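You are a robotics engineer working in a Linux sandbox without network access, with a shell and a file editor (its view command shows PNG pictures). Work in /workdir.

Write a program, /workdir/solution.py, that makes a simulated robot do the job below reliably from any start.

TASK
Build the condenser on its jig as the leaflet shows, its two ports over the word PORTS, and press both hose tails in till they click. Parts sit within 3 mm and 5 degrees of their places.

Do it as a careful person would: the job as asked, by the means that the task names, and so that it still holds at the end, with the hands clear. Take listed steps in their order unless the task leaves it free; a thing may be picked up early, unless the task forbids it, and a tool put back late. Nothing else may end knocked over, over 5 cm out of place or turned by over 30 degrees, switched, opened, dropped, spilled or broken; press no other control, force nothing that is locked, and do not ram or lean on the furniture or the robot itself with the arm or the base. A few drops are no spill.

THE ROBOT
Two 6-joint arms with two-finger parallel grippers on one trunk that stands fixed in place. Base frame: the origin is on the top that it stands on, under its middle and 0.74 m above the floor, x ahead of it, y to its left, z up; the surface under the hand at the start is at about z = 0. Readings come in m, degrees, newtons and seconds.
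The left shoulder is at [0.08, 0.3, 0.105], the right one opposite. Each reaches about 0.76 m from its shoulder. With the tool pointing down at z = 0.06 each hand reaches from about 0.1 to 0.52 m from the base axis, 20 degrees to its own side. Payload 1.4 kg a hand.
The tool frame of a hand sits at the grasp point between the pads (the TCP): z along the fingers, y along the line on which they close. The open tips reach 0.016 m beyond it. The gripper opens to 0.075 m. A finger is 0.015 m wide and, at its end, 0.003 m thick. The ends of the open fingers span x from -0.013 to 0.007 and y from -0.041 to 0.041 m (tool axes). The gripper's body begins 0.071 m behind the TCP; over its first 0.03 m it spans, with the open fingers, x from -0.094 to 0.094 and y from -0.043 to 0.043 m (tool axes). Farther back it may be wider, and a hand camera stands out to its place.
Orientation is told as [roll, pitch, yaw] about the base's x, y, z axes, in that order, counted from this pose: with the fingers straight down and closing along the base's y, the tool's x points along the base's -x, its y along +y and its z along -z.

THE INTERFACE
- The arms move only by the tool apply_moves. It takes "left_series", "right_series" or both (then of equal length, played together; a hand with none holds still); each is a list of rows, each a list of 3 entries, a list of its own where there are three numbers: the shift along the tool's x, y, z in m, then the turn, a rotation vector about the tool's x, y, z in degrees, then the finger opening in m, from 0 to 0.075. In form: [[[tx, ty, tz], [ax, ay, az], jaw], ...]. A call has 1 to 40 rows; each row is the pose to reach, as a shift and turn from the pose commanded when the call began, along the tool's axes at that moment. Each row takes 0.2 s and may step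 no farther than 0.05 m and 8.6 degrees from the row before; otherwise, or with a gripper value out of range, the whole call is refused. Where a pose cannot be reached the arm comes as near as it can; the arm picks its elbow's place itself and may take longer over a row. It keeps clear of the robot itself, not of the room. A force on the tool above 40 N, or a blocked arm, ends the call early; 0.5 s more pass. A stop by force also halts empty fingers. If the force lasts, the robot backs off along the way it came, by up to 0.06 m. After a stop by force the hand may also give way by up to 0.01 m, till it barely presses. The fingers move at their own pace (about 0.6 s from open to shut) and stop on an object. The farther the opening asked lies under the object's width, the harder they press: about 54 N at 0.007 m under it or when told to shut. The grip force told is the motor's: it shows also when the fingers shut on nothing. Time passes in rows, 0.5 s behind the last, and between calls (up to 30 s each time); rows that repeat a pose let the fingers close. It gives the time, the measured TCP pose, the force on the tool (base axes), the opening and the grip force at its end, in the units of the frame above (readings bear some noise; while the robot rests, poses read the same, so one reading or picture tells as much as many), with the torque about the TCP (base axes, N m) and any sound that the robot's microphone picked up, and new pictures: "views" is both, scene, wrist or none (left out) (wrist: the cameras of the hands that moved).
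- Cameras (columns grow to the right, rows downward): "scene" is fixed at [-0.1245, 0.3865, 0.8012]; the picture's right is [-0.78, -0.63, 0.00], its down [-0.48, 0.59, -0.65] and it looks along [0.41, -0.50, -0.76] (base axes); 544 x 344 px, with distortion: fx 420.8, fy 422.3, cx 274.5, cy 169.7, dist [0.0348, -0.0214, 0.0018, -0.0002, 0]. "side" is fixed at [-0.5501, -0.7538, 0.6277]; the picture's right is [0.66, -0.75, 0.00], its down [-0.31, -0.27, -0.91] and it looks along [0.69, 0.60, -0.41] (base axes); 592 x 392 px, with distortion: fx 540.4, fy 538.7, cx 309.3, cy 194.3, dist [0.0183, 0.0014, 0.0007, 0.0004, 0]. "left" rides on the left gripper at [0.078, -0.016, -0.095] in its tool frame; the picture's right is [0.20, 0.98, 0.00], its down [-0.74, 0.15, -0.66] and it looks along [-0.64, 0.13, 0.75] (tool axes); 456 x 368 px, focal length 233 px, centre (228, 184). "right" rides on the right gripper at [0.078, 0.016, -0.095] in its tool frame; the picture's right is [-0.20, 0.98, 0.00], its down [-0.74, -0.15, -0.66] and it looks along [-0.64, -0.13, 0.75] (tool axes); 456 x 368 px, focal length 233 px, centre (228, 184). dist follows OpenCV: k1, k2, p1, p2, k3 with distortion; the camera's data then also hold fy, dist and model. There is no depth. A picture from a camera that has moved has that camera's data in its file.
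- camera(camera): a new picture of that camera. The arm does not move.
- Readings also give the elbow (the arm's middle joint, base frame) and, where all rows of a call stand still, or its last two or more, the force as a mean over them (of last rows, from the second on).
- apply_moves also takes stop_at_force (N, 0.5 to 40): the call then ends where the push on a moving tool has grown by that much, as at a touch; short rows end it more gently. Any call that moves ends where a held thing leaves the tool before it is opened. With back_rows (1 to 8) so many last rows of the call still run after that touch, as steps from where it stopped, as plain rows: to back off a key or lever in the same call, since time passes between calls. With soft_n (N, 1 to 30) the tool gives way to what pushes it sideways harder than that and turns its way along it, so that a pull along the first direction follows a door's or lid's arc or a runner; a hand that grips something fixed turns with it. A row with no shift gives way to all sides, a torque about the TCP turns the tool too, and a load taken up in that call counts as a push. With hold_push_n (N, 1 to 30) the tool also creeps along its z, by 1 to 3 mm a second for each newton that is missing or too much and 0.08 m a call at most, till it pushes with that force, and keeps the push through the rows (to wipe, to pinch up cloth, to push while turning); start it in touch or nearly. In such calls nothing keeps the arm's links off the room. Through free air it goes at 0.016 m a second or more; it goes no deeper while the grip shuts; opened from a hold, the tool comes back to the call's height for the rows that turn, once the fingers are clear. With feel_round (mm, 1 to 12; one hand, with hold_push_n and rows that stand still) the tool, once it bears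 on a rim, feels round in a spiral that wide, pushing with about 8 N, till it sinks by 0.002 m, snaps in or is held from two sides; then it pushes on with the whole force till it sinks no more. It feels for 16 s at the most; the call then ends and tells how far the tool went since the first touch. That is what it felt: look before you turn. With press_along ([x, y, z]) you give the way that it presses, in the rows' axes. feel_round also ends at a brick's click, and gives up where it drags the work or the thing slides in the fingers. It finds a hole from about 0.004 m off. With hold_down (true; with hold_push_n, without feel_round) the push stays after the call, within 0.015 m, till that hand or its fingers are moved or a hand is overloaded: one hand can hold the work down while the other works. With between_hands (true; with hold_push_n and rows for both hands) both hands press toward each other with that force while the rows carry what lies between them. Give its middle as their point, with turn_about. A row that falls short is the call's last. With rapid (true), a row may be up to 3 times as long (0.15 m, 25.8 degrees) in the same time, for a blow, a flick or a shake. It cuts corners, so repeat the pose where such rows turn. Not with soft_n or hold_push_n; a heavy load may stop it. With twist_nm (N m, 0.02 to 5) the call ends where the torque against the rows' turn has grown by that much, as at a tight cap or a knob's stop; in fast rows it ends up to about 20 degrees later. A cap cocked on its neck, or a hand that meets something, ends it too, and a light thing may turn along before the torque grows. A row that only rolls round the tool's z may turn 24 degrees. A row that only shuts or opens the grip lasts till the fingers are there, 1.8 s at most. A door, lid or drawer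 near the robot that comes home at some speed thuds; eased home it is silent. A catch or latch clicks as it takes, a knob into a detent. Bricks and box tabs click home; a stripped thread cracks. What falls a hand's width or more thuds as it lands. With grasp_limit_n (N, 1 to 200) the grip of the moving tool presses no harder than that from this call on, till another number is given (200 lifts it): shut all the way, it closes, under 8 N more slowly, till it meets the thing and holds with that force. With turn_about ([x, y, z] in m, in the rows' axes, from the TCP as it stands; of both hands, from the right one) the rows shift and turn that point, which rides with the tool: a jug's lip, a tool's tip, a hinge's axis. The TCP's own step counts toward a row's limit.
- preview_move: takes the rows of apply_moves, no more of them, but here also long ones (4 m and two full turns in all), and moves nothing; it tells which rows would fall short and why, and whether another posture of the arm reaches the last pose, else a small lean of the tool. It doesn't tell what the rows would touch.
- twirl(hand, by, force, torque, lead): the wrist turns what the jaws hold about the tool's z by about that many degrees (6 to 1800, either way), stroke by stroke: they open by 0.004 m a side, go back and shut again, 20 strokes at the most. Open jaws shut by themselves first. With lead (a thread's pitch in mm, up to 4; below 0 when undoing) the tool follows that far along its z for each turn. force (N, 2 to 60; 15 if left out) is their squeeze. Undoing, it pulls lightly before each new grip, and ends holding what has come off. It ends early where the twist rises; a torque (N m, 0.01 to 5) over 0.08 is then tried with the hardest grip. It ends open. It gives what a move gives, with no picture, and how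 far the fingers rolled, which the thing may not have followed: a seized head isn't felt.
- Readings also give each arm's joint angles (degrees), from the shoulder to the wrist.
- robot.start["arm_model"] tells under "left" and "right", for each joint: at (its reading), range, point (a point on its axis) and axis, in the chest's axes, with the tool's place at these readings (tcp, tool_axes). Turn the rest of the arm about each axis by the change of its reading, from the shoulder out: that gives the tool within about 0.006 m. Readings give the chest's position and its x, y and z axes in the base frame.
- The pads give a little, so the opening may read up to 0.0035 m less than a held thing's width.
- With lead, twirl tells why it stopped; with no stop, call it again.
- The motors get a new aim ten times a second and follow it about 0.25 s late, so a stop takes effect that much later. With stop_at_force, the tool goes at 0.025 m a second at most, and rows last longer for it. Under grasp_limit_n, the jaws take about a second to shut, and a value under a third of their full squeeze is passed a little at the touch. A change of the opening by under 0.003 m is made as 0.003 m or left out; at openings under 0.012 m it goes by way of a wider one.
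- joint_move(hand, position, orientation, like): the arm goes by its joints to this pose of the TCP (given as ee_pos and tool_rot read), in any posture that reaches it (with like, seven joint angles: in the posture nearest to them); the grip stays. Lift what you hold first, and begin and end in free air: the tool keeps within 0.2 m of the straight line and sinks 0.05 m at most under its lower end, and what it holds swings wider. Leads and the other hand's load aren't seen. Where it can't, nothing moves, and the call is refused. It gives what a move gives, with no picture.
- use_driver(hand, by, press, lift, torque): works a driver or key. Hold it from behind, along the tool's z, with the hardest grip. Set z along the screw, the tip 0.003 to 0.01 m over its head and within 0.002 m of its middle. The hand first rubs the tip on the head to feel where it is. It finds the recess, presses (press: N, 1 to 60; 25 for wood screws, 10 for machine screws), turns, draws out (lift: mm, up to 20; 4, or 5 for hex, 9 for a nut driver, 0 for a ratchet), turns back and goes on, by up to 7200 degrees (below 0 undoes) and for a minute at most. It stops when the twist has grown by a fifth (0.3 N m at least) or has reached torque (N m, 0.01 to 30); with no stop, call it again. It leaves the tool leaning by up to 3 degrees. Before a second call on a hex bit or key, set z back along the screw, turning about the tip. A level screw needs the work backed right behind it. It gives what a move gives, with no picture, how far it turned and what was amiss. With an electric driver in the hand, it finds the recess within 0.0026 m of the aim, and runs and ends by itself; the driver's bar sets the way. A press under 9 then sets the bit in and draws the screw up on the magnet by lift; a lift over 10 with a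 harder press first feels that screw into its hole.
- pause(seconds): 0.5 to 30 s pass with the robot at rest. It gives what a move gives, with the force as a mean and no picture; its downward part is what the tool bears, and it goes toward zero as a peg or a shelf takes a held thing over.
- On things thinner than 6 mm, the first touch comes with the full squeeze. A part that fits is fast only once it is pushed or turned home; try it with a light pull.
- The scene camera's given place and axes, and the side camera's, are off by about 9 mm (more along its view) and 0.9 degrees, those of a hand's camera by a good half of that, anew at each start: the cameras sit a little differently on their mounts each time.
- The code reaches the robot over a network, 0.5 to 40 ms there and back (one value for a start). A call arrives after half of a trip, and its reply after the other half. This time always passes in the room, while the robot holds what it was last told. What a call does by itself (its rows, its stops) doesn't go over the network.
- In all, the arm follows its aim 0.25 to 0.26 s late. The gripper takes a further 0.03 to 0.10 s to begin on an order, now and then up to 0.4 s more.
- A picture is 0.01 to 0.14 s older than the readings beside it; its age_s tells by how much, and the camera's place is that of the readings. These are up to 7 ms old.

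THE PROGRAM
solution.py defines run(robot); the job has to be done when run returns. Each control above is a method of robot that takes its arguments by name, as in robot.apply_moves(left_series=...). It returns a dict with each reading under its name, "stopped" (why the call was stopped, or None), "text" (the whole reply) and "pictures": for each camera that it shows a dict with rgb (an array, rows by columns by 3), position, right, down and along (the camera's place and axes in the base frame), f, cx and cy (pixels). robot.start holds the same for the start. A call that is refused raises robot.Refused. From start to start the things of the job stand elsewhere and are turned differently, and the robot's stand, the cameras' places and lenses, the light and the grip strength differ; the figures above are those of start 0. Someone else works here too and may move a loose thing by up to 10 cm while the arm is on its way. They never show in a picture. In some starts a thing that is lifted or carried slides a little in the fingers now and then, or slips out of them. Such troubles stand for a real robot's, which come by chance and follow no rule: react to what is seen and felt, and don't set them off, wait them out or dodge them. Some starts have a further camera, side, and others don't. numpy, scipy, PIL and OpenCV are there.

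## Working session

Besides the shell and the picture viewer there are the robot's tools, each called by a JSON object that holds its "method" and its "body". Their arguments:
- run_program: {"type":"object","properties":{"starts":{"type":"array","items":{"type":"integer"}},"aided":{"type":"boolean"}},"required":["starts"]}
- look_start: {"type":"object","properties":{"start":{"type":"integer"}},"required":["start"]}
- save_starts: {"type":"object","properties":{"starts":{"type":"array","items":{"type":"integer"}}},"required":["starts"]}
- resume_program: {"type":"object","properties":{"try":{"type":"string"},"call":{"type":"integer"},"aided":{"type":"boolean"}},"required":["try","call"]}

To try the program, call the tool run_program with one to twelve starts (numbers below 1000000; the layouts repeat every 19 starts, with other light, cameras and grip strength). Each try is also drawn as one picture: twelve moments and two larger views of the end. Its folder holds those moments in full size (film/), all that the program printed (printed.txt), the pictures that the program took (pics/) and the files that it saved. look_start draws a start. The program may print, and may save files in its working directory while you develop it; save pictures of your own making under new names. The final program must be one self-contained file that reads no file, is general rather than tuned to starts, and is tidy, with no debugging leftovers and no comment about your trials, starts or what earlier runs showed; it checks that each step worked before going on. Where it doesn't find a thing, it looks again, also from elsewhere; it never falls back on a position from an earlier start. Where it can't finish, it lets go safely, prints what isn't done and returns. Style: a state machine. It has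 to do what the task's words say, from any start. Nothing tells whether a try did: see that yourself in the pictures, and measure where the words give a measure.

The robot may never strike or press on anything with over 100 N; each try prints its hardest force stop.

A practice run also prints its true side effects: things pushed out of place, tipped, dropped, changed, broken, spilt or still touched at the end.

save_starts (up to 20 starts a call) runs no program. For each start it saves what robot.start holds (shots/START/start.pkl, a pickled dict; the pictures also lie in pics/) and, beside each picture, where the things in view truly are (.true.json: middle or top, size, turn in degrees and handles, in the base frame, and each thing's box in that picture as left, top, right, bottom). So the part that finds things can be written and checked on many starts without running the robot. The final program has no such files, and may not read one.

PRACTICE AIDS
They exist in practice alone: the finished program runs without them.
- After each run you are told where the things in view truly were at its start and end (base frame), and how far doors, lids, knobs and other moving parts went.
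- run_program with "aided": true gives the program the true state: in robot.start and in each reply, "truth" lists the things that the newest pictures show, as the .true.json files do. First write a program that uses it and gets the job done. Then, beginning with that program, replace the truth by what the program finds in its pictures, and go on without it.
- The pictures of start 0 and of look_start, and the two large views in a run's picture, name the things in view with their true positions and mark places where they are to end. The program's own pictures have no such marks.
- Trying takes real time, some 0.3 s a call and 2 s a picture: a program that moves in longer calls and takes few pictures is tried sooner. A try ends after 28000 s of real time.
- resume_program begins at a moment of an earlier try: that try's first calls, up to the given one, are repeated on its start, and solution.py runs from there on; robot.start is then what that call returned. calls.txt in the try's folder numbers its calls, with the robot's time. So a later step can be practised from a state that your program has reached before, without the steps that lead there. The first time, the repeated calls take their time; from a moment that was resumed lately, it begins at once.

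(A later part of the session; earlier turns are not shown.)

```bash
cd /workdir && cat src/p6_fit.py src/p8_plan.py
```

```text
# --------------------------------------------------------- fitting outlines

def sampled(image, pixels):
    return cv2.remap(image, pixels.astype(np.float32), None, cv2.INTER_LINEAR, borderMode=cv2.BORDER_REPLICATE)


def visible_outline(view, body, scene):
    """Points of a body's outline that a view can show, their pixels and normals,
    and on which side of each the colour should be warmer."""
    eye = view.eye[:3, 3]
    points, tangents = body.outline(eye, 2.5 * np.linalg.norm(body.place - eye) / view.focal)
    pixels, depth = view.project(points)
    along = view.project(points + 0.1 * MM * tangents)[0] - pixels
    keep = view.within(pixels, depth, 3) & (np.linalg.norm(along, axis=1) > 0.03 * MM * view.focal / np.abs(depth))
    points, pixels, normals = points[keep], pixels[keep], unit(along[keep]) @ [[0, 1], [-1, 0]]
    if len(points) == 0:
        return points, pixels, normals, np.zeros(0)
    rays = view.rays(pixels + np.array([0, -1.5, 1.5])[:, None, None] * normals).reshape(-1, 3)
    others = [other for other in scene if other is not body]
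    hits = np.array([thing.hit(eye, rays) for thing in [body] + others] + [view.robot_hit(rays)])
    hits = hits.reshape(len(hits), 3, -1)
    distance = np.linalg.norm(points - eye, axis=1)
    keep = (hits[0, 0] > distance - 1.2 * MM) & (hits[1:, 0].min(0) > distance - 0.5 * MM)
    keep &= hits[1:, 1:].min((0, 1)) > np.minimum(hits[0, 1:].min(0), distance) - 4 * MM
    keep &= points[:, 2] > -1 * MM
    warm = np.array([thing.kind in COLOURED for thing in [body] + others] + [False])
    warm = (warm[hits.argmin(0)] & np.isfinite(hits.min(0))).astype(float)
    return points[keep], pixels[keep], normals[keep], (warm[2] - warm[1])[keep]


def edges_near(view, pixels, normals, warmer, reach):
    """The clearest edges along each normal: how far off (pixels), and how clear (0 to 1)."""
    steps = np.arange(-reach - 1, reach + 1.1, 0.5)
    slopes = sampled(view.slopes, pixels[:, None] + steps[:, None] * normals[:, None])
    across = slopes[..., :2] * normals[:, None, :1] + slopes[..., 2:] * normals[:, None, 1:]
    power = np.sum(across ** 2, -1)
    size = np.sqrt(power)
    clear = power / (power + 0.035 ** 2) * (power / (np.sum(slopes ** 2, -1) + 1e-9)) ** 2
    agrees = np.clip(0.55 + across[..., 1] * warmer[:, None] / 0.08, 0.25, 1)
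    clear *= np.where(warmer[:, None] != 0, agrees, 0.7)
    before, here, after = size[:, :-2], size[:, 1:-1], size[:, 2:]
    clear = clear[:, 1:-1] * ((here >= before) & (here > after))
    offsets = steps[1:-1] + 0.25 * np.clip((after - before) / np.maximum(2 * here - before - after, 1e-9), -1, 1)
    best = np.argsort(-clear, axis=1)[:, :5]
    return np.take_along_axis(offsets, best, 1), np.take_along_axis(clear, best, 1)


class Fit:
    """Moves loose bodies, and the views of a rig a little, till the outlines lie on edges.

    loose maps bodies to their freedom; marks are bodies that are known and steady
    the views; scene is all that may hide something; a body in riders moves with
    the hand of the view that it maps to."""

    def __init__(self, rig, loose, marks=(), scene=(), riders=None):
        self.rig, self.views, self.loose, self.riders = rig, rig.views, loose, riders or {}
        self.bodies = list(loose) + list(marks)
        self.scene = self.bodies + [body for body in scene if body not in self.bodies]
        self.first = 6 * len(loose)      # of the rig's unknowns
        self.moved = np.zeros(self.first + rig.twists().shape[2])

    def sight(self, reach):
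        """Finds the edges near all outlines, and how each unknown moves the outlines."""
        found, cameras = [], self.rig.twists()
        for v, view in enumerate(self.views):
            for b, body in enumerate(self.bodies):
                points, pixels, normals, warmer = visible_outline(view, body, self.scene)
                if len(points) < 4:
                    continue
                sight = points - view.eye[:3, 3]
                depth = sight @ view.eye[:3, 2]
                slant = np.sum(normals * (pixels - view.centre), 1) / view.focal
                push = np.c_[normals, -slant] @ view.eye[:3, :3].T * (view.focal / depth)[:, None]
                by_twist = np.c_[push, np.cross(points - body.place, push)]
                twists = np.zeros((6, len(self.moved)))
                twists[:, self.first:] -= about(cameras[v], body.place - view.eye[:3, 3])
                mover = body.host or body
                if mover in self.loose:
                    first = 6 * self.bodies.index(mover)
                    twists[:, first:first + 6] = about(self.loose[mover], body.place - mover.place)
                if body in self.riders:
                    rider = self.riders[body]
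                    twists[:, self.first:] += about(cameras[self.views.index(rider)], body.place - rider.eye[:3, 3])
                found.append((by_twist @ twists, *edges_near(view, pixels, normals, warmer, reach),
                              np.tile([b, v], (len(points), 1))))
        found.append((np.zeros((0, len(self.moved))), np.zeros((0, 5)), np.zeros((0, 5)), np.zeros((0, 2), int)))
        self.slope, self.offsets, self.clear, self.source = map(np.concatenate, zip(*found))
        self.step = np.zeros(len(self.moved))

    def likeness(self, shifts, blur):
        misses = self.offsets - shifts[..., None]
        return misses, self.clear * np.exp(-0.5 * (misses / blur) ** 2)

    def search(self, unknowns, reach, blur=1.2):
        """Tries many values of some unknowns and keeps the best."""
        rows = np.flatnonzero(np.abs(self.slope[:, unknowns]).max(1, initial=0) > 0.2)
        rows = rows[::len(rows) // 500 + 1]
        if len(rows) == 0:
            return
        grid = np.arange(-reach - 2, reach + 2.1, 0.5)
        table = (self.clear[rows, None] * np.exp(-0.5 * ((self.offsets[rows, None] - grid[:, None]) / blur) ** 2)).max(2)
        table[:, [0, -1]] = 0
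        chance = np.random.default_rng(0)
        best = self.step[None, unknowns]
        base = self.slope[rows] @ self.step - self.slope[rows][:, unknowns] @ best[0]
        for spread in (1.2, 0.4, 0.2, 0.1):
            tries = np.r_[best, best[chance.integers(len(best), size=1200)]
                          + spread * chance.normal(size=(1200, best.shape[1]))]
            index = np.clip((base + tries @ self.slope[rows][:, unknowns].T - grid[0]) * 2 + 0.5, 0, len(grid) - 1)
            score = table[np.arange(len(rows)), index.astype(int)].sum(1)
            score -= 0.004 * len(rows) * np.sum((self.moved[unknowns] + tries) ** 2, 1)
            best = tries[np.argsort(-score)[:20]]
        self.step[unknowns] = best[0]

    def refine(self, blurs):
        for blur in blurs:
            misses, like = self.likeness(self.slope @ self.step, blur)
            share = like / (like.sum(1, keepdims=True) + 0.15)
            weight = 0.3 / max(blur, 0.5) ** 2
            stiffness = weight * (self.slope.T * share.sum(1)) @ self.slope + np.eye(len(self.step))
            self.step += np.linalg.solve(stiffness, weight * (share * misses).sum(1) @ self.slope - self.moved - self.step)
        self.doubt = np.linalg.inv(stiffness)
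        self.hits = self.likeness(self.slope @ self.step, 0.7)[1].max(1)
        for (body, twists), step in zip(self.loose.items(), self.step.reshape(-1, 6)):
            body.frame = nudged(body.frame, twists @ step)
        grips = {body: inverse(view.tool) @ body.frame for body, view in self.riders.items()}
        self.rig.move(self.step[self.first:])
        for body, grip in grips.items():
            body.frame = self.riders[body].tool @ grip
        self.moved += self.step

    def run(self, reach=10):
        self.sight(reach)
        for b in range(len(self.loose)):
            self.search(np.arange(6 * b, 6 * b + 6), reach)
        self.refine([1.5, 1.2, 1, 1, 0.8, 0.8])
        self.sight(3)
        self.refine([1, 0.8, 0.7, 0.6, 0.5, 0.5, 0.5])
        return self

    def support(self, body, view=None):
        """The share of a body's outline that lies on edges, and the number of its points."""
        rows = self.source[:, 0] == self.bodies.index(body)
        if view is not None:
            rows &= self.source[:, 1] == self.views.index(view)
        return self.hits[rows].sum() / max(rows.sum(), 1), rows.sum()

    def score(self, body):
        """A body's support, which counts for less where little of it is seen."""
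        share, count = self.support(body)
        return share * count / (count + 30)


def steady(views, marks, scene):
    """Corrects each view by the known bodies that it shows."""
    for view in views:
        fit = Fit(Strays([view], 1.5), {}, marks, scene)
        fit.sight(8)
        fit.search(np.arange(6), 8)
        fit.refine([1.5, 1, 0.8])


def in_fingers(tool, body, shift, tilt):
    """The freedom of a held body: it may slide and swing between the pads, and turn about its axis."""
    across, axis = tool[:3, 1], body.frame[:3, 2]
    turns = np.c_[across, axis, np.cross(across, axis)] * [tilt, tilt, tilt / 4]
    return about(block_diag(tool[:3, :3] * [shift, 0.7 * MM, shift], turns), body.place - tool[:3, 3])


def find_in_fingers(views, load, scene):
    """Looks for a hand's load, also where it may have slid or swung to.  The first view is that hand's.

    Returns how well the load fits, and the load in the tool frame."""
    tool = views[0].tool
    down = unit(tool[2, 1] * tool[:3, 1] - EZ)

    def tried(slide=0, swing=0, turned=0):
        frame = tool @ spin(swing * DEG, EY) @ load.frame @ spin(turned * DEG)
        held = load.at(shifted(frame, slide * MM * down))
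        fit = Fit(Steady(views), {held: in_fingers(tool, held, 3 * MM, 2 * DEG)}, scene=scene).run(14)
        doubt = 0.1 if swing else 0.04 * any((slide, turned))
        return fit.score(held) - doubt, held.at(inverse(tool) @ held.frame)

    found = [tried(slide) for slide in range(-7, 36, 7)]
    found += [tried(turned=angle) for angle in SPINS.get(load.kind, ()) if angle]
    if best_of(found)[0] < 0.3:
        found += [tried(slide, swing) for slide in range(0, 31, 10) for swing in range(-84, 85, 7) if swing]
    return best_of(found)


def best_of(entries):
    return max(entries, key=lambda entry: entry[0])



# -------------------------------------------------------- grasps and seats

AZIMUTHS = np.arange(0, 360, 10) * DEG
# Steps of azimuth after which a part looks the same.
PERIODS = {"tube": 1, "collar": 9, "jacket": 36, "cone": 1, "tail": 1}
BACK = mm(0, 25, 50)      # how far the hand stands back on its way to or from a grasp
LIFT = mm(20, 45)
HOVER = 17 * MM           # over a seat's entry
HOME = 4.5 * MM           # a part that is seen less high over its seat is past all rims
RELEASE = 10 * MM         # how much wider than a part the fingers open in its seat


class Grasp:
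    """The tool's poses round a part's axis, in the part's frame, and the part's width there."""

    def __init__(self, width, height, lean, depth=0.0, cost=0.0):
        self.width, self.cost, self.name = width * MM, cost, "ends"
        self.opening = min(self.width + 24 * MM, OPEN)
        self.tools = pose(height * MM * EZ) @ spin(AZIMUTHS) @ lean @ pose(-depth * MM * EZ)


def leaning(width, height, tilt, depth=0.0, cost=0.0):
    grasp = Grasp(width, height, pointing(0, tilt * DEG), depth, cost)
    grasp.name = height, tilt
    return grasp


def shallow(width, height, tilt, past, cost=0.0):
    """A grasp of a thin part that lies: the fingertips go only so far past its axis."""
    depth = 16 - (past - 4.5 * abs(np.cos(tilt * DEG))) / abs(np.sin(tilt * DEG))
    return leaning(width, height, tilt, depth, cost)


GRASPS = {
    "tube": [leaning(16, 110, tilt, cost=abs(tilt - 25) / 20) for tilt in (15, 25, 35, 45, 55)]
    + [leaning(16, 110, tilt, cost=1.5) for tilt in (-25, -45)]
    + [shallow(16, 108, tilt, 5, 3) for tilt in (58, 66, 78, 90, -48, -60, -75)]
    + [shallow(16, height, tilt, 5, 4) for height in (60, 95) for tilt in (75, 110, -60)],
    "collar": [leaning(58, height, tilt, cost=abs(tilt + 32) / 40)
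               for height, tilt in ((23, -38), (22, -33), (20, -26), (20, 0), (20, 20), (20, 35))]
    + [leaning(58, 22, tilt, depth, 2) for tilt, depth in ((-45, 5), (-52, 5), (55, 0), (65, 0))]
    + [leaning(58, 15.5, 90, cost=3)],
    "jacket": [leaning(54, height, tilt, cost=abs(tilt - 40) / 30 + (height - 80) / 50)
               for height in (80, 94) for tilt in (20, 30, 40, 50, 60)]
    + [leaning(54, 53, tilt, cost=2) for tilt in (-50, -60, 68, 90)]
    + [leaning(54, 99, tilt, cost=3) for tilt in (-45, -60, -75, 75, 90)],
    "cone": [leaning(24, 64, tilt, cost=abs(abs(tilt) - 30) / 30) for tilt in (10, 20, 30, 40, 50, -30, -45)]
    + [shallow(24, 59, tilt, 8, 2) for tilt in (-50, -65, -80, 60, 75, 85, 105)]
    + [leaning(54, 11, tilt, cost=3) for tilt in (90, 115, 145, -145)],
    "tail": [shallow(width, height, tilt, 6.5, (width < 20) * 1.0) for width, height in ((22, 7), (12, 25))
             for tilt in (-48, -55, -65, -78, -90, -105, -120, -128, 55, 65, 78, 90, 105, 120)]
    + [Grasp(47, 12, pointing(0, 90 * DEG, roll * DEG), 9.5, 2) for roll in (-90, 90)],
}


class Seat:
    """Where a part belongs.  It comes in along its own -z: it is clear of everything above
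    the entry's height and may catch on a rim at each gate's.  Where the hand has no room,
    it is let go from one of the falls."""

    def __init__(self, name, kind, frame, entry, gates, falls=(0,), host=None):
        self.name, self.kind, self.plan, self.host = name, kind, frame, host
        self.entry, self.gates, self.falls = entry * MM, mm(*gates), mm(*falls)
        self.body = None      # the part, once it is in
        self.clicked = False

    @property
    def frame(self):
        """A seat on the part of another seat, its host, moves with that part."""
        if self.host and self.host.body:
            return self.host.body.frame @ inverse(self.host.plan) @ self.plan
        return self.plan

    def above(self, heights):
        return self.frame @ pose(np.multiply.outer(heights, EZ))

    def height(self, frame):
        return (frame[:3, 3] - self.frame[:3, 3]) @ self.frame[:3, 2]

    def engages(self, frame):
        """Whether a part at this frame is on its way in."""
        local = inverse(self.frame) @ frame
        return np.hypot(*local[:2, 3]) < 8 * MM and local[2, 2] > 0.96 and local[2, 3] < self.entry + 2 * MM

    def holds(self, frame):
        """Whether a part at this frame is home.  A hose tail is so once it has clicked."""
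        return self.engages(frame) and (self.clicked if self.host else self.height(frame) < HOME)

    def receive(self, body, like):
        """Notes that a part is home, turned like a frame."""
        body.host = self.host and self.host.body
        body.frame = self.nearest(like, 0.0)

    def nearest(self, frame, height):
        """The pose at a height over the seat that is turned most like a frame."""
        local = self.frame[:3, :3].T @ frame[:3, :3]
        angle = np.arctan2(local[1, 0] - local[0, 1], local[0, 0] + local[1, 1])
        period = PERIODS[self.kind]
        return self.above(height) @ spin(angle - (period > 1) * wrap(angle, period * AZIMUTHS[1]))


def seats_on(jig):
    """The leaflet's steps, in their order."""
    def at(x, y, z):
        return jig.frame @ pose((x, y, z * MM))

    jacket = Seat("the jacket", "jacket", at(0, 0, 29), 113, [113, 14])
    return ([Seat("a tube", "tube", at(x, y, 22), 60, [60], range(0, 31, 6)) for x, y in PINS]
            + [Seat("the lower collar", "collar", at(0, 0, 12), 130, [116], range(0, 31, 6)), jacket]
            + [Seat(f"the {name} hose tail", "tail", jacket.plan @ port @ pose(47 * MM * EZ), 11.3, [11.3], host=jacket)
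               for name, port in zip(("lower", "upper"), PORTS)]
            + [Seat("the upper collar", "collar", at(0, 0, 121), 21, [14, 8]),
               Seat("the cone", "cone", at(0, 0, 138), 14, [14])])


def strain(room, arm, tools, opening, ignore=()):
    """How tight each row of poses is for an arm, in reach and in room; infinite where it won't do."""
    q = arm.solve(tools)
    slack = arm.chain.slack(q).min(1)
    able = slack > 2 * DEG
    cost = np.full(len(tools), np.inf)
    if able.any():
        found = room.clearances(arm, q[able].reshape(-1, 6), opening, ignore=ignore)
        found = found.reshape(able.sum(), tools.shape[1], -1).min(1)
        tight = np.exp((3 * MM - np.maximum(found, 0)) / (4 * MM)).sum(1) + np.exp((4 - slack[able] / DEG) / 4)
        cost[able] = np.where(found.min(1) > 2 * MM, tight, np.inf)
    return cost


def backed(tools, distances=BACK):
    return tools[..., None, :, :] @ pose(np.multiply.outer(-distances, EZ))


def lifted(tools):
    return pose(np.outer(LIFT, EZ)) @ tools[:, None]


def taking(room, arm, body, frame, grasp):
    """The cost of taking a body, as it stands in a frame, with a grasp from each azimuth."""
    tools = frame @ grasp.tools
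    cost = np.full(len(tools), np.inf)
    able = carry(tools, arm.shape(grasp.opening)[1])[..., 2].min(1) > 2 * MM
    if able.any():
        cost[able] = strain(room, arm, backed(tools[able]), grasp.opening)
        able = np.isfinite(cost)
    if able.any():
        cost[able] += 0.3 * strain(room, arm, tools[able, None], grasp.width + 8 * MM)
        cost[able] += 0.3 * strain(room, arm, lifted(tools[able]), grasp.width, [body])
    return cost


def placing(room, arm, seat, tools, width, ignore):
    """The cost of seating a part that is held in these ways, and from what height it is let go."""
    heights = np.linspace(seat.falls[-1], seat.entry + HOVER, 5)[1:]
    way_in = strain(room, arm, seat.above(heights) @ tools[:, None], width + RELEASE, ignore)
    costs = np.full((len(seat.falls), len(tools)), np.inf)
    able = np.isfinite(way_in)
    for k, fall in reversed(list(enumerate(seat.falls))):
        if able.any():
            lowest = seat.above(fall) @ tools[able, None]
            costs[k, able] = strain(room, arm, lowest, width + RELEASE, ignore) + fall / (15 * MM)
            able = np.isfinite(costs[k])
    return 0.5 * way_in + costs.min(0), seat.falls[::-1][costs[::-1].argmin(0)]


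class Way:
    """An arm and a grasp that bring a body into a seat, or else only pick it up."""

    def __init__(self, cost, arm, body, flip, grasp, tool, seat, direct):
        self.cost, self.arm, self.body, self.flip, self.grasp, self.tool = cost, arm, body, flip, grasp, tool
        self.seat, self.direct = seat, direct
        self.fall, self.correction, self.tries = 0.0, np.eye(4), 0


def ways(room, bodies, seat, direct=True):
    """The best way with each arm and grasp for each of these bodies, the easiest first."""
    found, period = [], PERIODS[seat.kind]
    flips = [np.eye(4)] + [FLIPS[seat.kind]] if seat.kind in FLIPS else [np.eye(4)]
    for arm, grasp in itertools.product(room.arms, GRASPS[seat.kind]):
        places = placing(room, arm, seat, grasp.tools, grasp.width, bodies)[0] if direct else 0 * AZIMUTHS
        places = np.resize(places.reshape(-1, period).min(0), len(AZIMUTHS))
        for body, flip in itertools.product(bodies, flips) if np.isfinite(places).any() else ():
            costs = grasp.cost + taking(room, arm, body, body.frame @ flip, grasp) + places
            found.append(Way(costs.min(), arm, body, flip, grasp, grasp.tools[costs.argmin()], seat, direct))
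    return sorted((way for way in found if way.cost < np.inf), key=lambda way: way.cost)


def resting_places(room, arm, slope, fall):
    """Some free places on the table for the part that an arm holds, easy ones first.

    It is to rest there at a slope, and be let go from a fall."""
    chance, own, count = room.chance, arm.load.at(np.eye(4)), 6000
    rolls = chance.choice(ROLLS[own.kind], count) * DEG
    frames = spin(chance.uniform(0, 2 * np.pi, count)) @ spin(slope * DEG, EY) @ spin(rolls)
    frames[:, :2, 3] = chance.uniform((0.1, -0.45), (0.44, 0.4), (count, 2))
    frames[:, 2, 3] = -(frames[:, 2, :3] @ own.skin().T).min(1)
    tools = shifted(frames, fall * EZ) @ inverse(arm.load.frame)
    able = np.flatnonzero((arm.chain.slack(arm.solve(tools)) > 5 * DEG) & (np.abs(tools[:, 2, 1]) < 0.3))[:600]
    if len(able):
        able = able[gaps(room.pole + room.feet + room.things, carry(frames[able], own.skin())).min(1) > 30 * MM][:150]
    costs = strain(room, arm, np.concatenate([backed(tools[able]), lifted(tools[able])], 1), arm.width + RELEASE)
    order = np.argsort(costs + 0.5 * chance.uniform(size=len(costs)))
    return [own.at(frames[able[k]]) for k in order[:20] if costs[k] < np.inf]


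def lookouts(room, arm, points, mate, blockers, liking):
    """Joint angles from which an arm's camera sees some points well, the best first.

    The other arm will stand at the q's in mate; liking rates the lines of sight."""
    middle = points.mean(0)
    q, eyes = vantages(arm, middle, (0.14, 0.19, 0.25, 0.32))
    q, eyes = np.r_[q, [arm.q]], np.r_[eyes, [arm.tool @ arm.mount]]
    sight = middle - eyes[:, :3, 3]
    local = carry(inverse(eyes), points)
    x, y = np.moveaxis(local[..., :2] / np.maximum(local[..., 2:], 1 * MM), -1, 0)
    framed = (np.abs(x) < 0.85) & (np.abs(y) < 0.68) & (y < 1.6 * np.abs(x) - 0.2)
    cost = (np.linalg.norm(sight, axis=1) / 0.15 - liking(unit(sight)) + 6 * (1 - framed.mean(1))
            + np.maximum(q[:, 2] - 135 * DEG, 0) * 3 + 0.5 * travel(q, arm.q))
    cost[-1] -= 0.3
    found = []
    for batch in np.array_split(np.argsort(cost), len(cost) // 60 + 1):
        while found and found[0][0] < cost[batch[0]]:
            yield q[heapq.heappop(found)[1]]
        for k, clear in zip(batch, room.clearances(arm, q[batch], 0.0, mate=mate)):
            if clear.min() > MARGIN - 5 * MM:
                rays = points - eyes[k, :3, 3]
                reach = np.min([body.hit(eyes[k, :3, 3], unit(rays)) for body in blockers], axis=0)
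                hidden = np.mean(reach < np.linalg.norm(rays, axis=1) - 2 * MM)
                tight = 0.4 * np.exp(2 - clear.min() / (10 * MM)) + 3 * max(CRUISE - clear[0], 0)
                heapq.heappush(found, (cost[k] + 4 * hidden + tight, k))
    yield from (q[k] for _, k in sorted(found))
```

```bash
cd /workdir && cat src/p5_view.py src/p1_solids.py
```

```text
# ---------------------------------------------------------------- pictures

class View:
    """A hand camera's picture, with how both arms stood when it was taken."""

    def __init__(self, arm, picture):
        self.arm, self.rgb = arm, np.asarray(picture["rgb"])
        self.focal, self.centre = picture["f"], np.array([picture["cx"], picture["cy"]]) - 0.5
        self.q, self.play, self.width = arm.q.copy(), arm.play, arm.width
        self.told_mount = inverse(arm.chain.tool(arm.q)) @ told_pose(picture)
        self.stray = arm.play * np.eye(6)[0]      # of the joints from their calibration
        self.mate = arm.other.q.copy(), arm.other.width
        self.locate()

    def locate(self):
        self.joints = self.arm.bent(self.q) + self.stray
        self.tool = self.arm.base @ self.arm.chain.tool(self.joints)
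        self.eye = self.tool @ self.arm.mount

    def twists(self):
        """How the camera shifts and turns with each joint: 6 by 6."""
        points, axes = self.arm.chain.hinges(self.joints)
        points, axes = carry(self.arm.base, points), axes @ self.arm.base[:3, :3].T
        return np.c_[np.cross(axes, self.eye[:3, 3] - points), axes].T

    def project(self, points):
        """Pixels and depths of points."""
        local = (points - self.eye[:3, 3]) @ self.eye[:3, :3]
        depth = local[..., 2]
        return self.centre + self.focal * local[..., :2] / np.maximum(depth, 1e-3)[..., None], depth

    def rays(self, pixels):
        flat = (pixels - self.centre) / self.focal
        return unit(np.concatenate([flat, np.ones_like(flat[..., :1])], -1)) @ self.eye[:3, :3].T

    def paint(self, mask, corners):
        """Marks the convex hull of points in a mask."""
        pixels, depth = self.project(corners)
        if np.sum(depth > 0.01) > 2:
            pixels = np.clip(pixels[depth > 0.01], -4000, 4000).round().astype(np.int32)
            cv2.fillConvexPoly(mask, cv2.convexHull(pixels), 1)

    def robot(self):
        """Both hands, and spheres that cover the other arm and its camera."""
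        mate, (q, width) = self.arm.other, self.mate
        tool = mate.base @ mate.chain.tool(mate.bent(q))
        centres, radii = mate.balls(q)
        stalk = np.linspace(centres[-1], carry(tool, mate.mount[:3, 3]), 12)
        return ([Body("hand", self.arm.shape(self.width)[0], self.tool), Body("hand", mate.shape(width)[0], tool)],
                np.r_[centres, stalk], np.r_[radii, [0.009] * 11, 0.02])

    def robot_hit(self, rays):
        """How far along each ray the robot is met."""
        hands, centres, radii = self.robot()
        eye = self.eye[:3, 3]
        along = rays @ (centres - eye).T
        chord = along ** 2 - np.sum((centres - eye) ** 2, 1) + radii ** 2
        reach = np.where((chord > 0) & (along > 0), along - np.sqrt(np.abs(chord)), np.inf)
        return np.min([reach.min(1)] + [hand.hit(eye, rays) for hand in hands], axis=0)

    @cached_property
    def hidden(self):
        """Where the robot itself is in the picture."""
        hands, centres, radii = self.robot()
        mask = np.zeros(self.rgb.shape[:2], np.uint8)
        for hand in hands:
            for solid in hand.solids:
                self.paint(mask, carry(hand.frame, solid.corners))
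        for centre, radius in zip(centres, radii):
            self.paint(mask, centre + radius * BALL)
        return cv2.dilate(mask, np.ones((5, 5), np.uint8))

    def covered(self, bodies):
        """Where the robot or one of these bodies is in the picture."""
        mask = np.zeros_like(self.hidden)
        for body in bodies:
            for solid in body.solids:
                self.paint(mask, carry(body.frame, solid.skin))
        return self.hidden | cv2.dilate(mask, np.ones((5, 5), np.uint8))

    def within(self, pixels, depth, border=2):
        corner = np.array(self.rgb.shape[1::-1]) - 1 - border
        return (depth > 0.03) & np.all((pixels >= border) & (pixels <= corner), axis=-1)

    @cached_property
    def colours(self):
        """Two channels: how much brighter (a logarithm) and how much warmer than the table."""
        rgb = cv2.GaussianBlur(self.rgb.astype(np.float32), (0, 0), 0.6)
        total = rgb.sum(2) + 45
        channels = np.dstack([np.log(total), (rgb[..., 0] - rgb[..., 2]) / total])
        pixels, depth = self.project(TABLE)
        column, row = pixels[self.within(pixels, depth)].round().astype(int).T
        table = channels[row, column][self.hidden[row, column] == 0]
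        return channels - np.float32(np.percentile(table, 35, axis=0) if len(table) > 20 else (6, 0.03))

    @cached_property
    def slopes(self):
        """Slopes of both channels to the right, then downward."""
        scaled = self.colours * np.array([1, 3], np.float32)
        return np.dstack([cv2.Scharr(scaled, cv2.CV_32F, *way, scale=1 / 32) for way in ((1, 0), (0, 1))])

    @cached_property
    def features(self):
        """Pixels and descriptors of the spots that stand out."""
        grey = cv2.cvtColor(self.rgb, cv2.COLOR_RGB2GRAY)
        free = 1 - cv2.dilate(self.hidden, np.ones((11, 11), np.uint8))
        sift = cv2.SIFT_create(900, 4, contrastThreshold=0.016, enable_precise_upscale=True)
        keys, marks = sift.detectAndCompute(grey, free)
        if len(keys) < 2:
            return np.zeros((0, 2)), np.zeros((0, 128), np.float32)
        return np.array([key.pt for key in keys]), np.sqrt(marks / marks.sum(1, keepdims=True))


TABLE = np.array(list(itertools.product(np.arange(0.04, 0.5, 0.02), np.arange(-0.55, 0.55, 0.02), [0])))
BALL = unit(np.array([p for p in itertools.product((-1, 0, 1), repeat=3) if any(p)], float))


# ------------------------------------------------------------- calibration

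JOINT_SCATTER = np.array([0.1, 0.07, 0.07, 0.07, 0.07, 0.07]) * DEG
STRAY = 1.6 * JOINT_SCATTER


def matches(a, b, tolerance):
    """Pairs of features that look alike and whose rays meet within so many pixels."""
    (here, marks), (there, others) = a.features, b.features
    if min(len(here), len(there)) < 10:
        return np.zeros((0, 2), int)
    rays, other_rays = a.rays(here), b.rays(there)
    base = unit(b.eye[:3, 3] - a.eye[:3, 3])
    skew = np.abs(unit(np.cross(base, rays)) @ other_rays.T) * a.focal
    meet = (skew < tolerance) & ((rays @ base)[:, None] > other_rays @ base - tolerance / a.focal)
    unlike = np.where(meet, 2 - 2 * marks @ others.T, 0.55)
    best, second = np.partition(unlike, 1, axis=1)[:, :2].T
    mate = unlike.argmin(1)
    good = np.flatnonzero((best < 0.6 * second) & (best < 0.25) & (unlike.argmin(0)[mate] == np.arange(len(here))))
    pairs = np.c_[good, mate[good]]
    if tolerance > 10:
        flat = [(view.features[0][index] - view.centre) / view.focal for view, index in zip((a, b), pairs.T)]
        agree = cv2.findEssentialMat(*flat, np.eye(3), cv2.USAC_MAGSAC, 0.999, 1 / a.focal)[1] if len(pairs) >= 10 else None
        pairs = pairs[:0] if agree is None or agree.sum() < 10 else pairs[agree.ravel() > 0]
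    return pairs if len(pairs) >= 5 else pairs[:0]


def tracks(views, tolerance):
    """Spots of the room that several views show: view, spot and pixel of each sighting."""
    pixels = [view.features[0] for view in views]
    first = np.cumsum([0] + [len(found) for found in pixels])
    links = [matches(views[a], views[b], tolerance) + first[[a, b]]
             for a, b in itertools.combinations(range(len(views)), 2)]
    links = np.concatenate(links)
    graph = sparse.coo_matrix((np.ones(len(links)), links.T), shape=(first[-1],) * 2)
    spot = connected_components(graph, directed=False)[1]
    seen_in = np.repeat(np.arange(len(views)), np.diff(first))
    sightings = np.bincount(spot)
    witnesses = np.bincount(np.unique(spot * len(views) + seen_in) // len(views))
    keep = ((witnesses >= 3) & (witnesses >= 0.8 * sightings))[spot]
    return seen_in[keep], np.unique(spot[keep], return_inverse=True)[1], np.concatenate(pixels)[keep]


def summed(index, values):
    total = np.zeros((index.max() + 1,) + values.shape[1:])
    np.add.at(total, index, values)
    return total


def adjust(rig):
    """Bundle adjustment of a rig's views on the room's texture.

    Returns how firmly that holds the rig's unknowns."""
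    focal, centre, count = rig.views[0].focal, rig.views[0].centre, len(rig.views)
    moved = np.zeros(rig.twists().shape[2])
    for step, tolerance in enumerate([30, 20, 12, 8, 5, 3, 2, 1.5, 1, 1, 2, 1.5, 1] + [0.7] * 6):
        if step in (0, 10):
            seen_in, spot, pixels = tracks(rig.views, 3 if step else 60)
            if len(spot) < 100:
                raise Trouble("the pictures have too little in common")
        eyes = np.array([view.eye for view in rig.views])[seen_in]
        if step <= 10:
            rays = unit(np.einsum("nij,nj->ni", eyes[:, :3, :3], np.c_[(pixels - centre) / focal, 0 * spot + 1]))
            across = np.eye(3) - rays[:, :, None] * rays[:, None]
            spots = np.linalg.solve(summed(spot, across) + 1e-9 * np.eye(3),
                                    summed(spot, across @ eyes[:, :3, 3:]))[..., 0]
        sight = spots[spot] - eyes[:, :3, 3]
        local = np.einsum("nji,nj->ni", eyes[:, :3, :3], sight)
        depth = np.maximum(local[:, 2:], 0.05)
        miss = centre + focal * local[:, :2] / depth - pixels
        weight = (local[:, 2] > 0.05) / (tolerance ** 2 + np.sum(miss ** 2, 1))
        by_local = focal / depth[..., None] * np.concatenate(
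            [np.broadcast_to(np.eye(2), (len(spot), 2, 2)), -(local[:, :2] / depth)[..., None]], 2)
        by_spot = by_local @ np.swapaxes(eyes[:, :3, :3], 1, 2)
        slopes = np.concatenate([-by_spot, np.cross(by_spot, sight[:, None]), by_spot, miss[..., None]], 2)
        normal = np.swapaxes(slopes, 1, 2) @ slopes * weight[:, None, None]

        # The spots are eliminated, which leaves equations for the cameras alone.
        cameras, ties = np.zeros((count, 6, 10)), np.zeros((len(spots), count, 6, 3))
        np.add.at(cameras, seen_in, normal[:, :6])
        np.add.at(ties, (spot, seen_in), normal[:, :6, 6:9])
        ties, own = ties.reshape(len(spots), -1, 3), summed(spot, normal[:, 6:9])
        loose = np.linalg.inv(own[:, :, 6:9] + 10 * np.eye(3))
        stiffness = block_diag(*cameras[:, :, :6]) - np.tensordot(ties @ loose, ties, ([0, 2], [0, 2]))
        pull = cameras[:, :, 9].ravel() - np.einsum("pij,pj->i", ties @ loose, own[:, :, 9])
        twists = rig.twists().reshape(6 * count, -1)
        stiffness = twists.T @ stiffness @ twists + np.eye(len(moved))
        change = -np.linalg.solve(stiffness, twists.T @ pull + moved)
        spots -= (loose @ (own[:, :, 9] + (twists @ change) @ ties)[..., None])[..., 0]
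        rig.move(change)
        moved += change
    return stiffness


class Calibration:
    """Each arm's foot, joint zeros, camera mount and sag, with each view's stray."""

    def __init__(self, arms, views):
        self.arms, self.views = arms, views
        for arm in arms:
            told = np.array([view.told_mount for view in views if view.arm is arm])
            arm.told_mount = pose(np.median(told[:, :3, 3], axis=0), squared(told[:, :3, :3].mean(0)))
        own = np.r_[[7 * MM] * 3, [0.7 * DEG] * 3, [1.8 * DEG] * 6, [5 * MM] * 3, [0.5 * DEG] * 3,
                    0.25 * JOINT_GIVE + 1e-6]
        spread = np.r_[np.tile(own, len(arms)), np.tile(JOINT_SCATTER, len(views))]
        self.values, self.root = np.zeros(len(spread)), np.diag(spread)      # root of their covariance
        self.plays = np.array([view.play * np.eye(6)[0] for view in views])
        self.move(0 * self.values)
        self.root = self.root @ np.linalg.cholesky(np.linalg.inv(adjust(self)))

    def move(self, step):
        self.values += self.root @ step
        shared, strays = np.split(self.values, [24 * len(self.arms)])
        for arm, (base, zero, mount, give) in zip(self.arms, shared.reshape(-1, 4, 6)):
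            foot = pose(arm.chain.points[0])
            arm.base, arm.mount = nudged(foot, base) @ inverse(foot), nudged(arm.told_mount, mount)
            arm.zero, arm.give = zero.copy(), JOINT_GIVE + give
        for view, stray in zip(self.views, self.plays + strays.reshape(-1, 6)):
            view.stray = stray
            view.locate()

    def twists(self):
        """How each camera shifts and turns with a step."""
        twists = np.zeros((len(self.views), 6, len(self.values)))
        for k, view in enumerate(self.views):
            arm, joints = view.arm, view.twists()
            own, stray = 24 * self.arms.index(arm), 24 * len(self.arms) + 6 * k
            twists[k, :, own:own + 24] = np.c_[about(np.eye(6), view.eye[:3, 3] - arm.chain.points[0]), joints,
                                               freedom(1, 1, view.tool[:3, :3]), joints * arm.chain.weight(view.q)]
            twists[k, :, stray:stray + 6] = joints
        return twists @ self.root


class Strays:
    """Lets the joints of each view stand a little off their calibration."""

    def __init__(self, views, size=1.0):
        self.views, self.spread = views, size * STRAY

    def move(self, step):
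        for view, stray in zip(self.views, step.reshape(-1, 6)):
            view.stray = view.stray + self.spread * stray
            view.locate()

    def twists(self):
        return block_diag(*(view.twists() * self.spread for view in self.views)).reshape(len(self.views), 6, -1)


class Steady:
    """Views that stay as they are."""

    def __init__(self, views):
        self.views = views

    def move(self, step):
        pass

    def twists(self):
        return np.zeros((len(self.views), 6, 0))


# ------------------------------------------------------------------ solids

SPACING = 9 * MM      # of the points that stand for a solid's skin


def ball_round(points):
    centre = (points.min(0) + points.max(0)) / 2
    return centre, np.linalg.norm(points - centre, axis=1).max() + 1 * MM


class Block:
    """A convex solid given by its corners."""

    def __init__(self, corners):
        self.corners = np.asarray(corners, float)
        self.ball = ball_round(self.corners)
        planes = ConvexHull(self.corners).equations
        self.planes = planes[np.unique(planes.round(5) + 0.0, axis=0, return_index=True)[1]]
        on = np.abs(self.corners @ self.planes[:, :3].T + self.planes[:, 3]) < 1e-6
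        self.edges = [(a, b, np.flatnonzero(on[a] & on[b]))
                      for a, b in itertools.combinations(range(len(on)), 2)
                      if (on[a] & on[b]).sum() == 2]

    @classmethod
    def box(cls, xs, ys, zs):
        return cls(list(itertools.product(xs, ys, zs)))

    def gap(self, columns):
        """About how far outside it points lie; they come as columns."""
        return (self.planes[:, :3] @ columns + self.planes[:, 3:]).max(0)

    @cached_property
    def skin(self):
        """Points along the edges."""
        ends = [(self.corners[a], self.corners[b]) for a, b, _ in self.edges]
        return np.concatenate([np.linspace(a, b, int(np.linalg.norm(b - a) / SPACING) + 2)
                               for a, b in ends])

    def filling(self):
        """Points throughout a block whose corners are ordered as those of a box."""
        points = self.corners.reshape(2, 2, 2, 3)
        for _ in range(3):
            count = int(np.linalg.norm(points[1] - points[0], axis=-1).max() / (1.5 * SPACING)) + 2
            points = np.linspace(points[0], points[1], count, axis=2)
        return points.reshape(-1, 3)

    def hit(self, eye, rays):
        """How far along each ray the solid is met."""
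        slope = rays @ self.planes[:, :3].T
        reach = -(self.planes[:, :3] @ eye + self.planes[:, 3]) / np.where(slope == 0, 1e-12, slope)
        enter = np.where(slope < 0, reach, -np.inf).max(1)
        leave = np.where(slope >= 0, reach, np.inf).min(1)
        return np.where((enter <= leave) & (enter > 0), enter, np.inf)

    def outline(self, eye, spacing):
        """Points and tangents of the edges that face the eye."""
        facing = self.planes[:, :3] @ eye + self.planes[:, 3] > 0
        return [stroke(self.corners[a], self.corners[b], spacing)
                for a, b, faces in self.edges if facing[faces].any()]


class Lathe:
    """A turned solid: a profile of (radius, height) pairs round the z of a frame.

    Its visible rims are the profile's points, unless others are named; holes
    are (x, y, radius) of bores through its flat faces."""

    def __init__(self, profile, frame=np.eye(4), rims=None, holes=()):
        self.profile = np.asarray(profile, float)
        self.frame, self.back, self.holes = frame, inverse(frame), holes
        self.rims = [(0, 0, r, z) for r, z in (profile if rims is None else rims) if r > 0]
        self.rims += [(x, y, r, z) for x, y, r in holes for z in np.unique(self.profile[:, 1])]
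        hull = ConvexHull(np.r_[self.profile, self.profile * (-1, 1)])
        self.lines = hull.equations[hull.equations[:, 0] > -1e-6]
        levels, radii = np.array(sorted((z, r) for r, z in hull.points[hull.vertices] if r > 0)).T
        heights = np.linspace(levels[0], levels[-1], int(np.ptp(levels) / SPACING / 2) + 2)
        self.skin = carry(frame, np.concatenate([ring(0, 0, np.interp(z, levels, radii), z, SPACING)[0]
                                                 for z in np.union1d(heights, levels)]))
        self.ball = ball_round(self.skin)

    def gap(self, columns):
        x, y, z = self.back[:3, :3] @ columns + self.back[:3, 3:]
        return (self.lines[:, :2] @ [np.sqrt(x * x + y * y), z] + self.lines[:, 2:]).max(0)

    def hit(self, eye, rays):
        eye, rays = carry(self.back, eye), rays @ self.frame[:3, :3]
        nearest = np.full(len(rays), np.inf)
        for (r0, z0), (r1, z1) in zip(self.profile, self.profile[1:]):
            if z0 == z1:
                reach = (z0 - eye[2]) / np.where(rays[:, 2] == 0, 1e-12, rays[:, 2])
                x, y = (eye[:2] + reach[:, None] * rays[:, :2]).T
                inside = np.abs(np.hypot(x, y) - (r0 + r1) / 2) <= abs(r1 - r0) / 2
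                for hx, hy, radius in self.holes:
                    inside &= np.hypot(x - hx, y - hy) > radius
                found = [(reach, inside)]
            else:
                flare = (r1 - r0) / (z1 - z0)
                at_eye = r0 + flare * (eye[2] - z0)
                a = rays[:, 0] ** 2 + rays[:, 1] ** 2 - (flare * rays[:, 2]) ** 2 + 1e-14
                b = rays[:, :2] @ eye[:2] - at_eye * flare * rays[:, 2]
                square = b * b - a * (eye[:2] @ eye[:2] - at_eye ** 2)
                root = np.sqrt(np.maximum(square, 0))
                found = [(reach, (square > 0) & (np.abs(eye[2] + reach * rays[:, 2] - (z0 + z1) / 2)
                                                 <= abs(z1 - z0) / 2))
                         for reach in ((-b - root) / a, (-b + root) / a)]
            for reach, inside in found:
                nearest = np.where(inside & (reach > 0), np.minimum(reach, nearest), nearest)
        return nearest

    def outline(self, eye, spacing):
        """Points and tangents of the rims and of the flanks' silhouettes."""
        eye = carry(self.back, eye)
        lines = [ring(*rim, spacing) for rim in self.rims]
        for (r0, z0), (r1, z1) in zip(self.profile, self.profile[1:]):
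            if z1 > z0:
                cosine = (r0 + (r1 - r0) / (z1 - z0) * (eye[2] - z0)) / max(np.hypot(*eye[:2]), 1e-9)
                for angle in heading(eye) + np.array([-1, 1]) * np.arccos(cosine) if abs(cosine) < 1 else ():
                    out = np.array([np.cos(angle), np.sin(angle), 0])
                    lines.append(stroke(r0 * out + z0 * EZ, r1 * out + z1 * EZ, spacing))
        return [(carry(self.frame, points), tangents @ self.frame[:3, :3].T) for points, tangents in lines]


def stroke(start, end, spacing):
    count = max(int(np.linalg.norm(end - start) / spacing), 1)
    along = (np.arange(count)[:, None] + 0.5) / count
    return start + along * (end - start), np.tile(unit(end - start), (count, 1))


def ring(x, y, radius, z, spacing):
    angle = np.linspace(0, 2 * np.pi, max(int(2 * np.pi * radius / spacing), 8), endpoint=False)
    cos, sin = np.cos(angle), np.sin(angle)
    return (np.c_[x + radius * cos, y + radius * sin, np.full(len(angle), z)],
            np.c_[-sin, cos, 0 * angle])


def pipe(outer, inner, low, high, frame=np.eye(4)):
    return Lathe([(inner, low), (outer, low), (outer, high), (inner, high), (inner, low)], frame,
                 rims=[(inner, low), (outer, low), (outer, high), (inner, high)])


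class Body:
    """Solids that move together, with their pose in the base frame.

    A body that has a host is fast to that other body and moves with it."""

    def __init__(self, kind, solids, frame=np.eye(4)):
        self.kind, self.solids, self.host, self.local = kind, solids, None, frame

    @property
    def frame(self):
        return self.host.frame @ self.local if self.host else self.local

    @frame.setter
    def frame(self, frame):
        self.local = inverse(self.host.frame) @ frame if self.host else frame

    def at(self, frame):
        return Body(self.kind, self.solids, frame)

    @property
    def place(self):
        return self.frame[:3, 3]

    def gap(self, points):
        columns = self.frame[:3, :3].T @ (points - self.place).reshape(-1, 3).T
        return np.min([solid.gap(columns) for solid in self.solids], axis=0).reshape(points.shape[:-1])

    def skin(self):
        return carry(self.frame, np.concatenate([solid.skin for solid in self.solids]))

    def hit(self, eye, rays):
        eye, rays = carry(inverse(self.frame), eye), rays @ self.frame[:3, :3]
        nearest = np.full(len(rays), np.inf)
        for solid in self.solids:
            centre, radius = solid.ball
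            near = np.flatnonzero((rays @ (centre - eye)) ** 2 > np.sum((centre - eye) ** 2) - radius ** 2)
            if len(near):
                nearest[near] = np.minimum(nearest[near], solid.hit(eye, rays[near]))
        return nearest

    def outline(self, eye, spacing):
        eye = carry(inverse(self.frame), eye)
        lines = [line for solid in self.solids for line in solid.outline(eye, spacing)]
        points, tangents = map(np.concatenate, zip(*lines))
        return carry(self.frame, points), tangents @ self.frame[:3, :3].T
```

```bash
cd /workdir && for s in 22 24 38; do echo "=== $s"; grep -nE "^\*\*|!!|standing tube|fallen tube|in seat|pegs|^a tube|seated|found" runs/033_start$s/log.txt | cut -c1-260 | head -32; done
```

```text
=== 22
32:pegs (0.46 0.42 0.45 0.45)
38:found ((board 0.6) (tube 0.51) (tube 0.51) (tube 0.5) (tube 0.5) (jacket 0.54) (cone 0.66) (collar 0.45) (collar 0.45) (tail 0.45) (tail 0.4) (jig 0.38))
40:a tube right (110 35) 0.9 True
74:  in seat ((0.49 0))
75:  seated 0.49 [0.63 -0.29 0.12 -0.28 1.07 0]
78:a tube right (110 35) 1.4 True
115:  in seat ((0.53 0) (0.49 0))
116:  seated 0.53 [0.76 -0.59 -0.16 -0.28 -0.05 0]
119:a tube right (110 35) 2.5 True
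132:!! injected drop tube [527.46 143.02 114.37] [-0.5 -0.58 0.64]
133:** trouble: the tube has slipped out of the fingers
168:pegs (0.09 0.08 0.08 0.48)
173:standing tube (0.07 0.06 0.05)
174:fallen tube ((0.4 [543.73 161.46 7.69] [-0.6 -0.79 0.17]) (0.48 [536.46 151.51 7.33] [-0.6 -0.78 0.16]) (0.16 [705.15 -569.1 194.01] [0.13 0.99 -0.02]))
175:  in seat ((0.22 -1) (0.18 10) (0.19 14) (0.18 15) (0.15 24) (0.16 26) (0.16 36) (0.16 40))
176:found ((board 0.6) (tube 0.52) (jacket 0.43) (cone 0.64) (collar 0.43) (collar 0.44) (tail 0.44) (tail 0.4) (tube 0.55))
178:a tube left (108 58) 3.6 True
231:  in seat ((0.54 1) (0.47 3))
232:  seated 0.54 [0.46 -0.53 1.11 -0.23 0.05 0]
235:a tube right (108 -48) 7.6 True
298:  in seat ((0.21 -1) (0.19 4) (0.16 12) (0.13 20) (0.09 25))
299:  seated 0.21 [0.26 0.13 -0.57 -0.35 0.96 0]
300:** trouble: a tube is not seen in its seat
334:pegs (0.08 0.06 0.07 0.08)
339:standing tube (0.14 0.13 0.07)
340:fallen tube ((0.5 [328.61 -143.44 131.73] [-0.15 0.21 -0.97]) (0.41 [307.38 -114.22 1.97] [0.15 -0.2 0.97]))
341:  in seat ((0.15 1) (0.15 6) (0.15 6) (0.1 22) (0.11 25) (0.1 26) (0.07 35) (0.06 43))
342:found ((board 0.63) (jacket 0.46) (cone 0.64) (collar 0.44) (collar 0.44) (tail 0.47) (tail 0.4) (tube 0.52))
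344:a tube left (108 58) 7.7 True
406:  in seat ((0.38 -3))
407:  seated 0.38 [-4.74 2.93 -3.12 -0.55 -0.3 0]
471:** trouble: the lower collar does not go in
=== 24
33:pegs (0.53 0.46 0.45 0.51)
39:found ((board 0.66) (tube 0.61) (tube 0.58) (tube 0.54) (tube 0.53) (jacket 0.59) (cone 0.64) (collar 0.5) (collar 0.51) (tail 0.5) (tail 0.46) (jig 0.45))
41:a tube left (110 35) 0.9 True
85:  in seat ((0.53 1) (0.49 1))
86:  seated 0.53 [-0.57 -0.25 1.06 -0.28 0.24 0]
89:a tube right (110 35) 1.5 True
127:  in seat ((0.58 1) (0.54 1))
128:  seated 0.58 [0.55 -1.14 0.55 -0.38 -0.34 0]
131:a tube right (110 45) 2.8 True
146:!! injected drop tube [538.68 136.41 99.2] [-0.47 -0.35 0.81]
147:** trouble: the tube has slipped out of the fingers
183:pegs (0.08 0.1 0.5 0.11)
188:standing tube (0.08 0.08 0.06)
189:fallen tube ((0.18 [713.69 -362.23 199.69] [-0.1 -0.99 0.01]) (0.17 [711.56 -343.52 200.41] [-0.07 -1 0.01]))
190:  in seat ((0.27 2) (0.22 3) (0.23 10) (0.18 20) (0.2 26) (0.2 32) (0.2 35) (0.18 41))
191:found ((board 0.64) (tube 0.56) (jacket 0.58) (cone 0.62) (collar 0.51) (collar 0.49) (tail 0.51) (tail 0.45) (tube 0.33))
194:a tube right (110 45) 4 True
227:  in seat ((0.52 0) (0.36 6) (0.34 11) (0.32 18) (0.31 24) (0.3 28))
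228:  seated 0.52 [-0.63 0.52 -0.12 0.13 0.05 0]
279:  in seat ((0.47 0) (0.43 0) (0.23 13))
280:  seated 0.47 [-1.2 1.21 -0.11 0.55 0.05 0]
330:  in seat ((0.54 0) (0.49 0))
331:  seated 0.54 [0.45 -0.16 0.14 -0.17 -0.12 -0.26]
349:!! injected drop tail [307.6 -210.99 102.62] [-0.64 -0.44 -0.63]
350:** trouble: the tail has slipped out of the fingers
386:pegs (0.07 0.09 0.07 0.07)
390:found ((board 0.65) (cone 0.65) (collar 0.5) (tail 0.48) (tail 0.46))
433:  in seat ((0.38 0))
434:  seated 0.38 [-0.25 -0.08 -1.38 1 -0.86 -0.01]
495:  in seat ((0.34 1))
496:  seated 0.34 [-1.27 0.28 0.05 0.9 -1.63 0.32]
509:** trouble: the collar has slipped out of the fingers
=== 38
32:pegs (0.43 0.38 0.41 0.43)
39:found ((board 0.65) (tube 0.51) (tube 0.5) (tube 0.49) (tube 0.44) (jacket 0.51) (cone 0.58) (collar 0.45) (collar 0.42) (tail 0.44) (jig 0.39) (tail 0.44))
41:a tube left (110 25) 0.4 True
55:!! injected drop tube [385.96 -94.84 82.4] [-0.14 0.48 0.86]
56:** trouble: the tube has slipped out of the fingers
91:pegs (0.06 0.38 0.42 0.46)
96:standing tube (0.14 0.13 0.09)
97:fallen tube ((0.26 [704.31 -429.59 56.01] [0.03 1 -0.01]))
99:  in seat ((0.1 3) (0.06 5) (0.06 14) (0.06 15) (0.06 25) (0.06 26) (0.05 35) (0.06 44))
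100:found ((board 0.63) (tube 0.53) (tube 0.48) (tube 0.46) (jacket 0.52) (cone 0.56) (collar 0.43) (tail 0.44) (tail 0.41) (collar 0.34) (tube 0.34))
102:a tube right (110 25) 0.5 True
139:  in seat ((0.41 1) (0.37 1))
140:  seated 0.41 [0.87 -0.21 0.88 -0.14 -0.08 0]
143:a tube right (110 35) 1.4 True
183:  in seat ((0.47 0) (0.43 0))
184:  seated 0.47 [0.39 -0.41 0.34 -0.09 -0.3 0]
187:a tube right (110 35) 2.2 True
223:  in seat ((0.46 1) (0.36 9))
224:  seated 0.46 [0.49 -0.07 1.19 -0.18 -0.11 0]
227:a tube right (108 58) 6 True
237:** trouble: the tube is not in the fingers
270:pegs (0.09 0.06 0.07 0.08)
275:standing tube (0.12 0.09 0.07)
276:fallen tube ((0.17 [703.55 160.79 1.52] [0.06 -0.18 0.98]))
279:  in seat ((0.21 2) (0.18 6) (0.19 10) (0.14 21) (0.14 27) (0.14 28) (0.13 39) (0.12 41))
280:found ((board 0.59) (jacket 0.49) (cone 0.46) (collar 0.43) (tail 0.4) (collar 0.26) (tail 0.36) (tube 0.27))
289:** trouble: the collar is not where it was
292:!! drive 362 None time_s: 835.6 left_ee_pos: [0.3773, 0.2997, 0.2396] left_tool_rot: [-0.4, -29.9, 0.6] left_force: [-0.3, -0.1, 0.5] left_wrist_torque: [-0.01, 0.0, -0.02] left_grip_width: 0.0 left_finger_force: 41.1 left_joint angles: [-0.1, -3.4, 0.0, 8
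293:** trouble: the right arm was stopped
325:pegs (0.07 0.08 0.08 0.09)
332:  in seat ((0.08 0) (0.05 7) (0.04 11) (0.04 17) (0.03 23) (0.03 30) (0.04 35) (0.05 43))
333:found ((board 0.65) (jacket 0.52) (cone 0.59) (collar 0.42) (collar 0.33) (tail 0.41) (tail 0.38))
```

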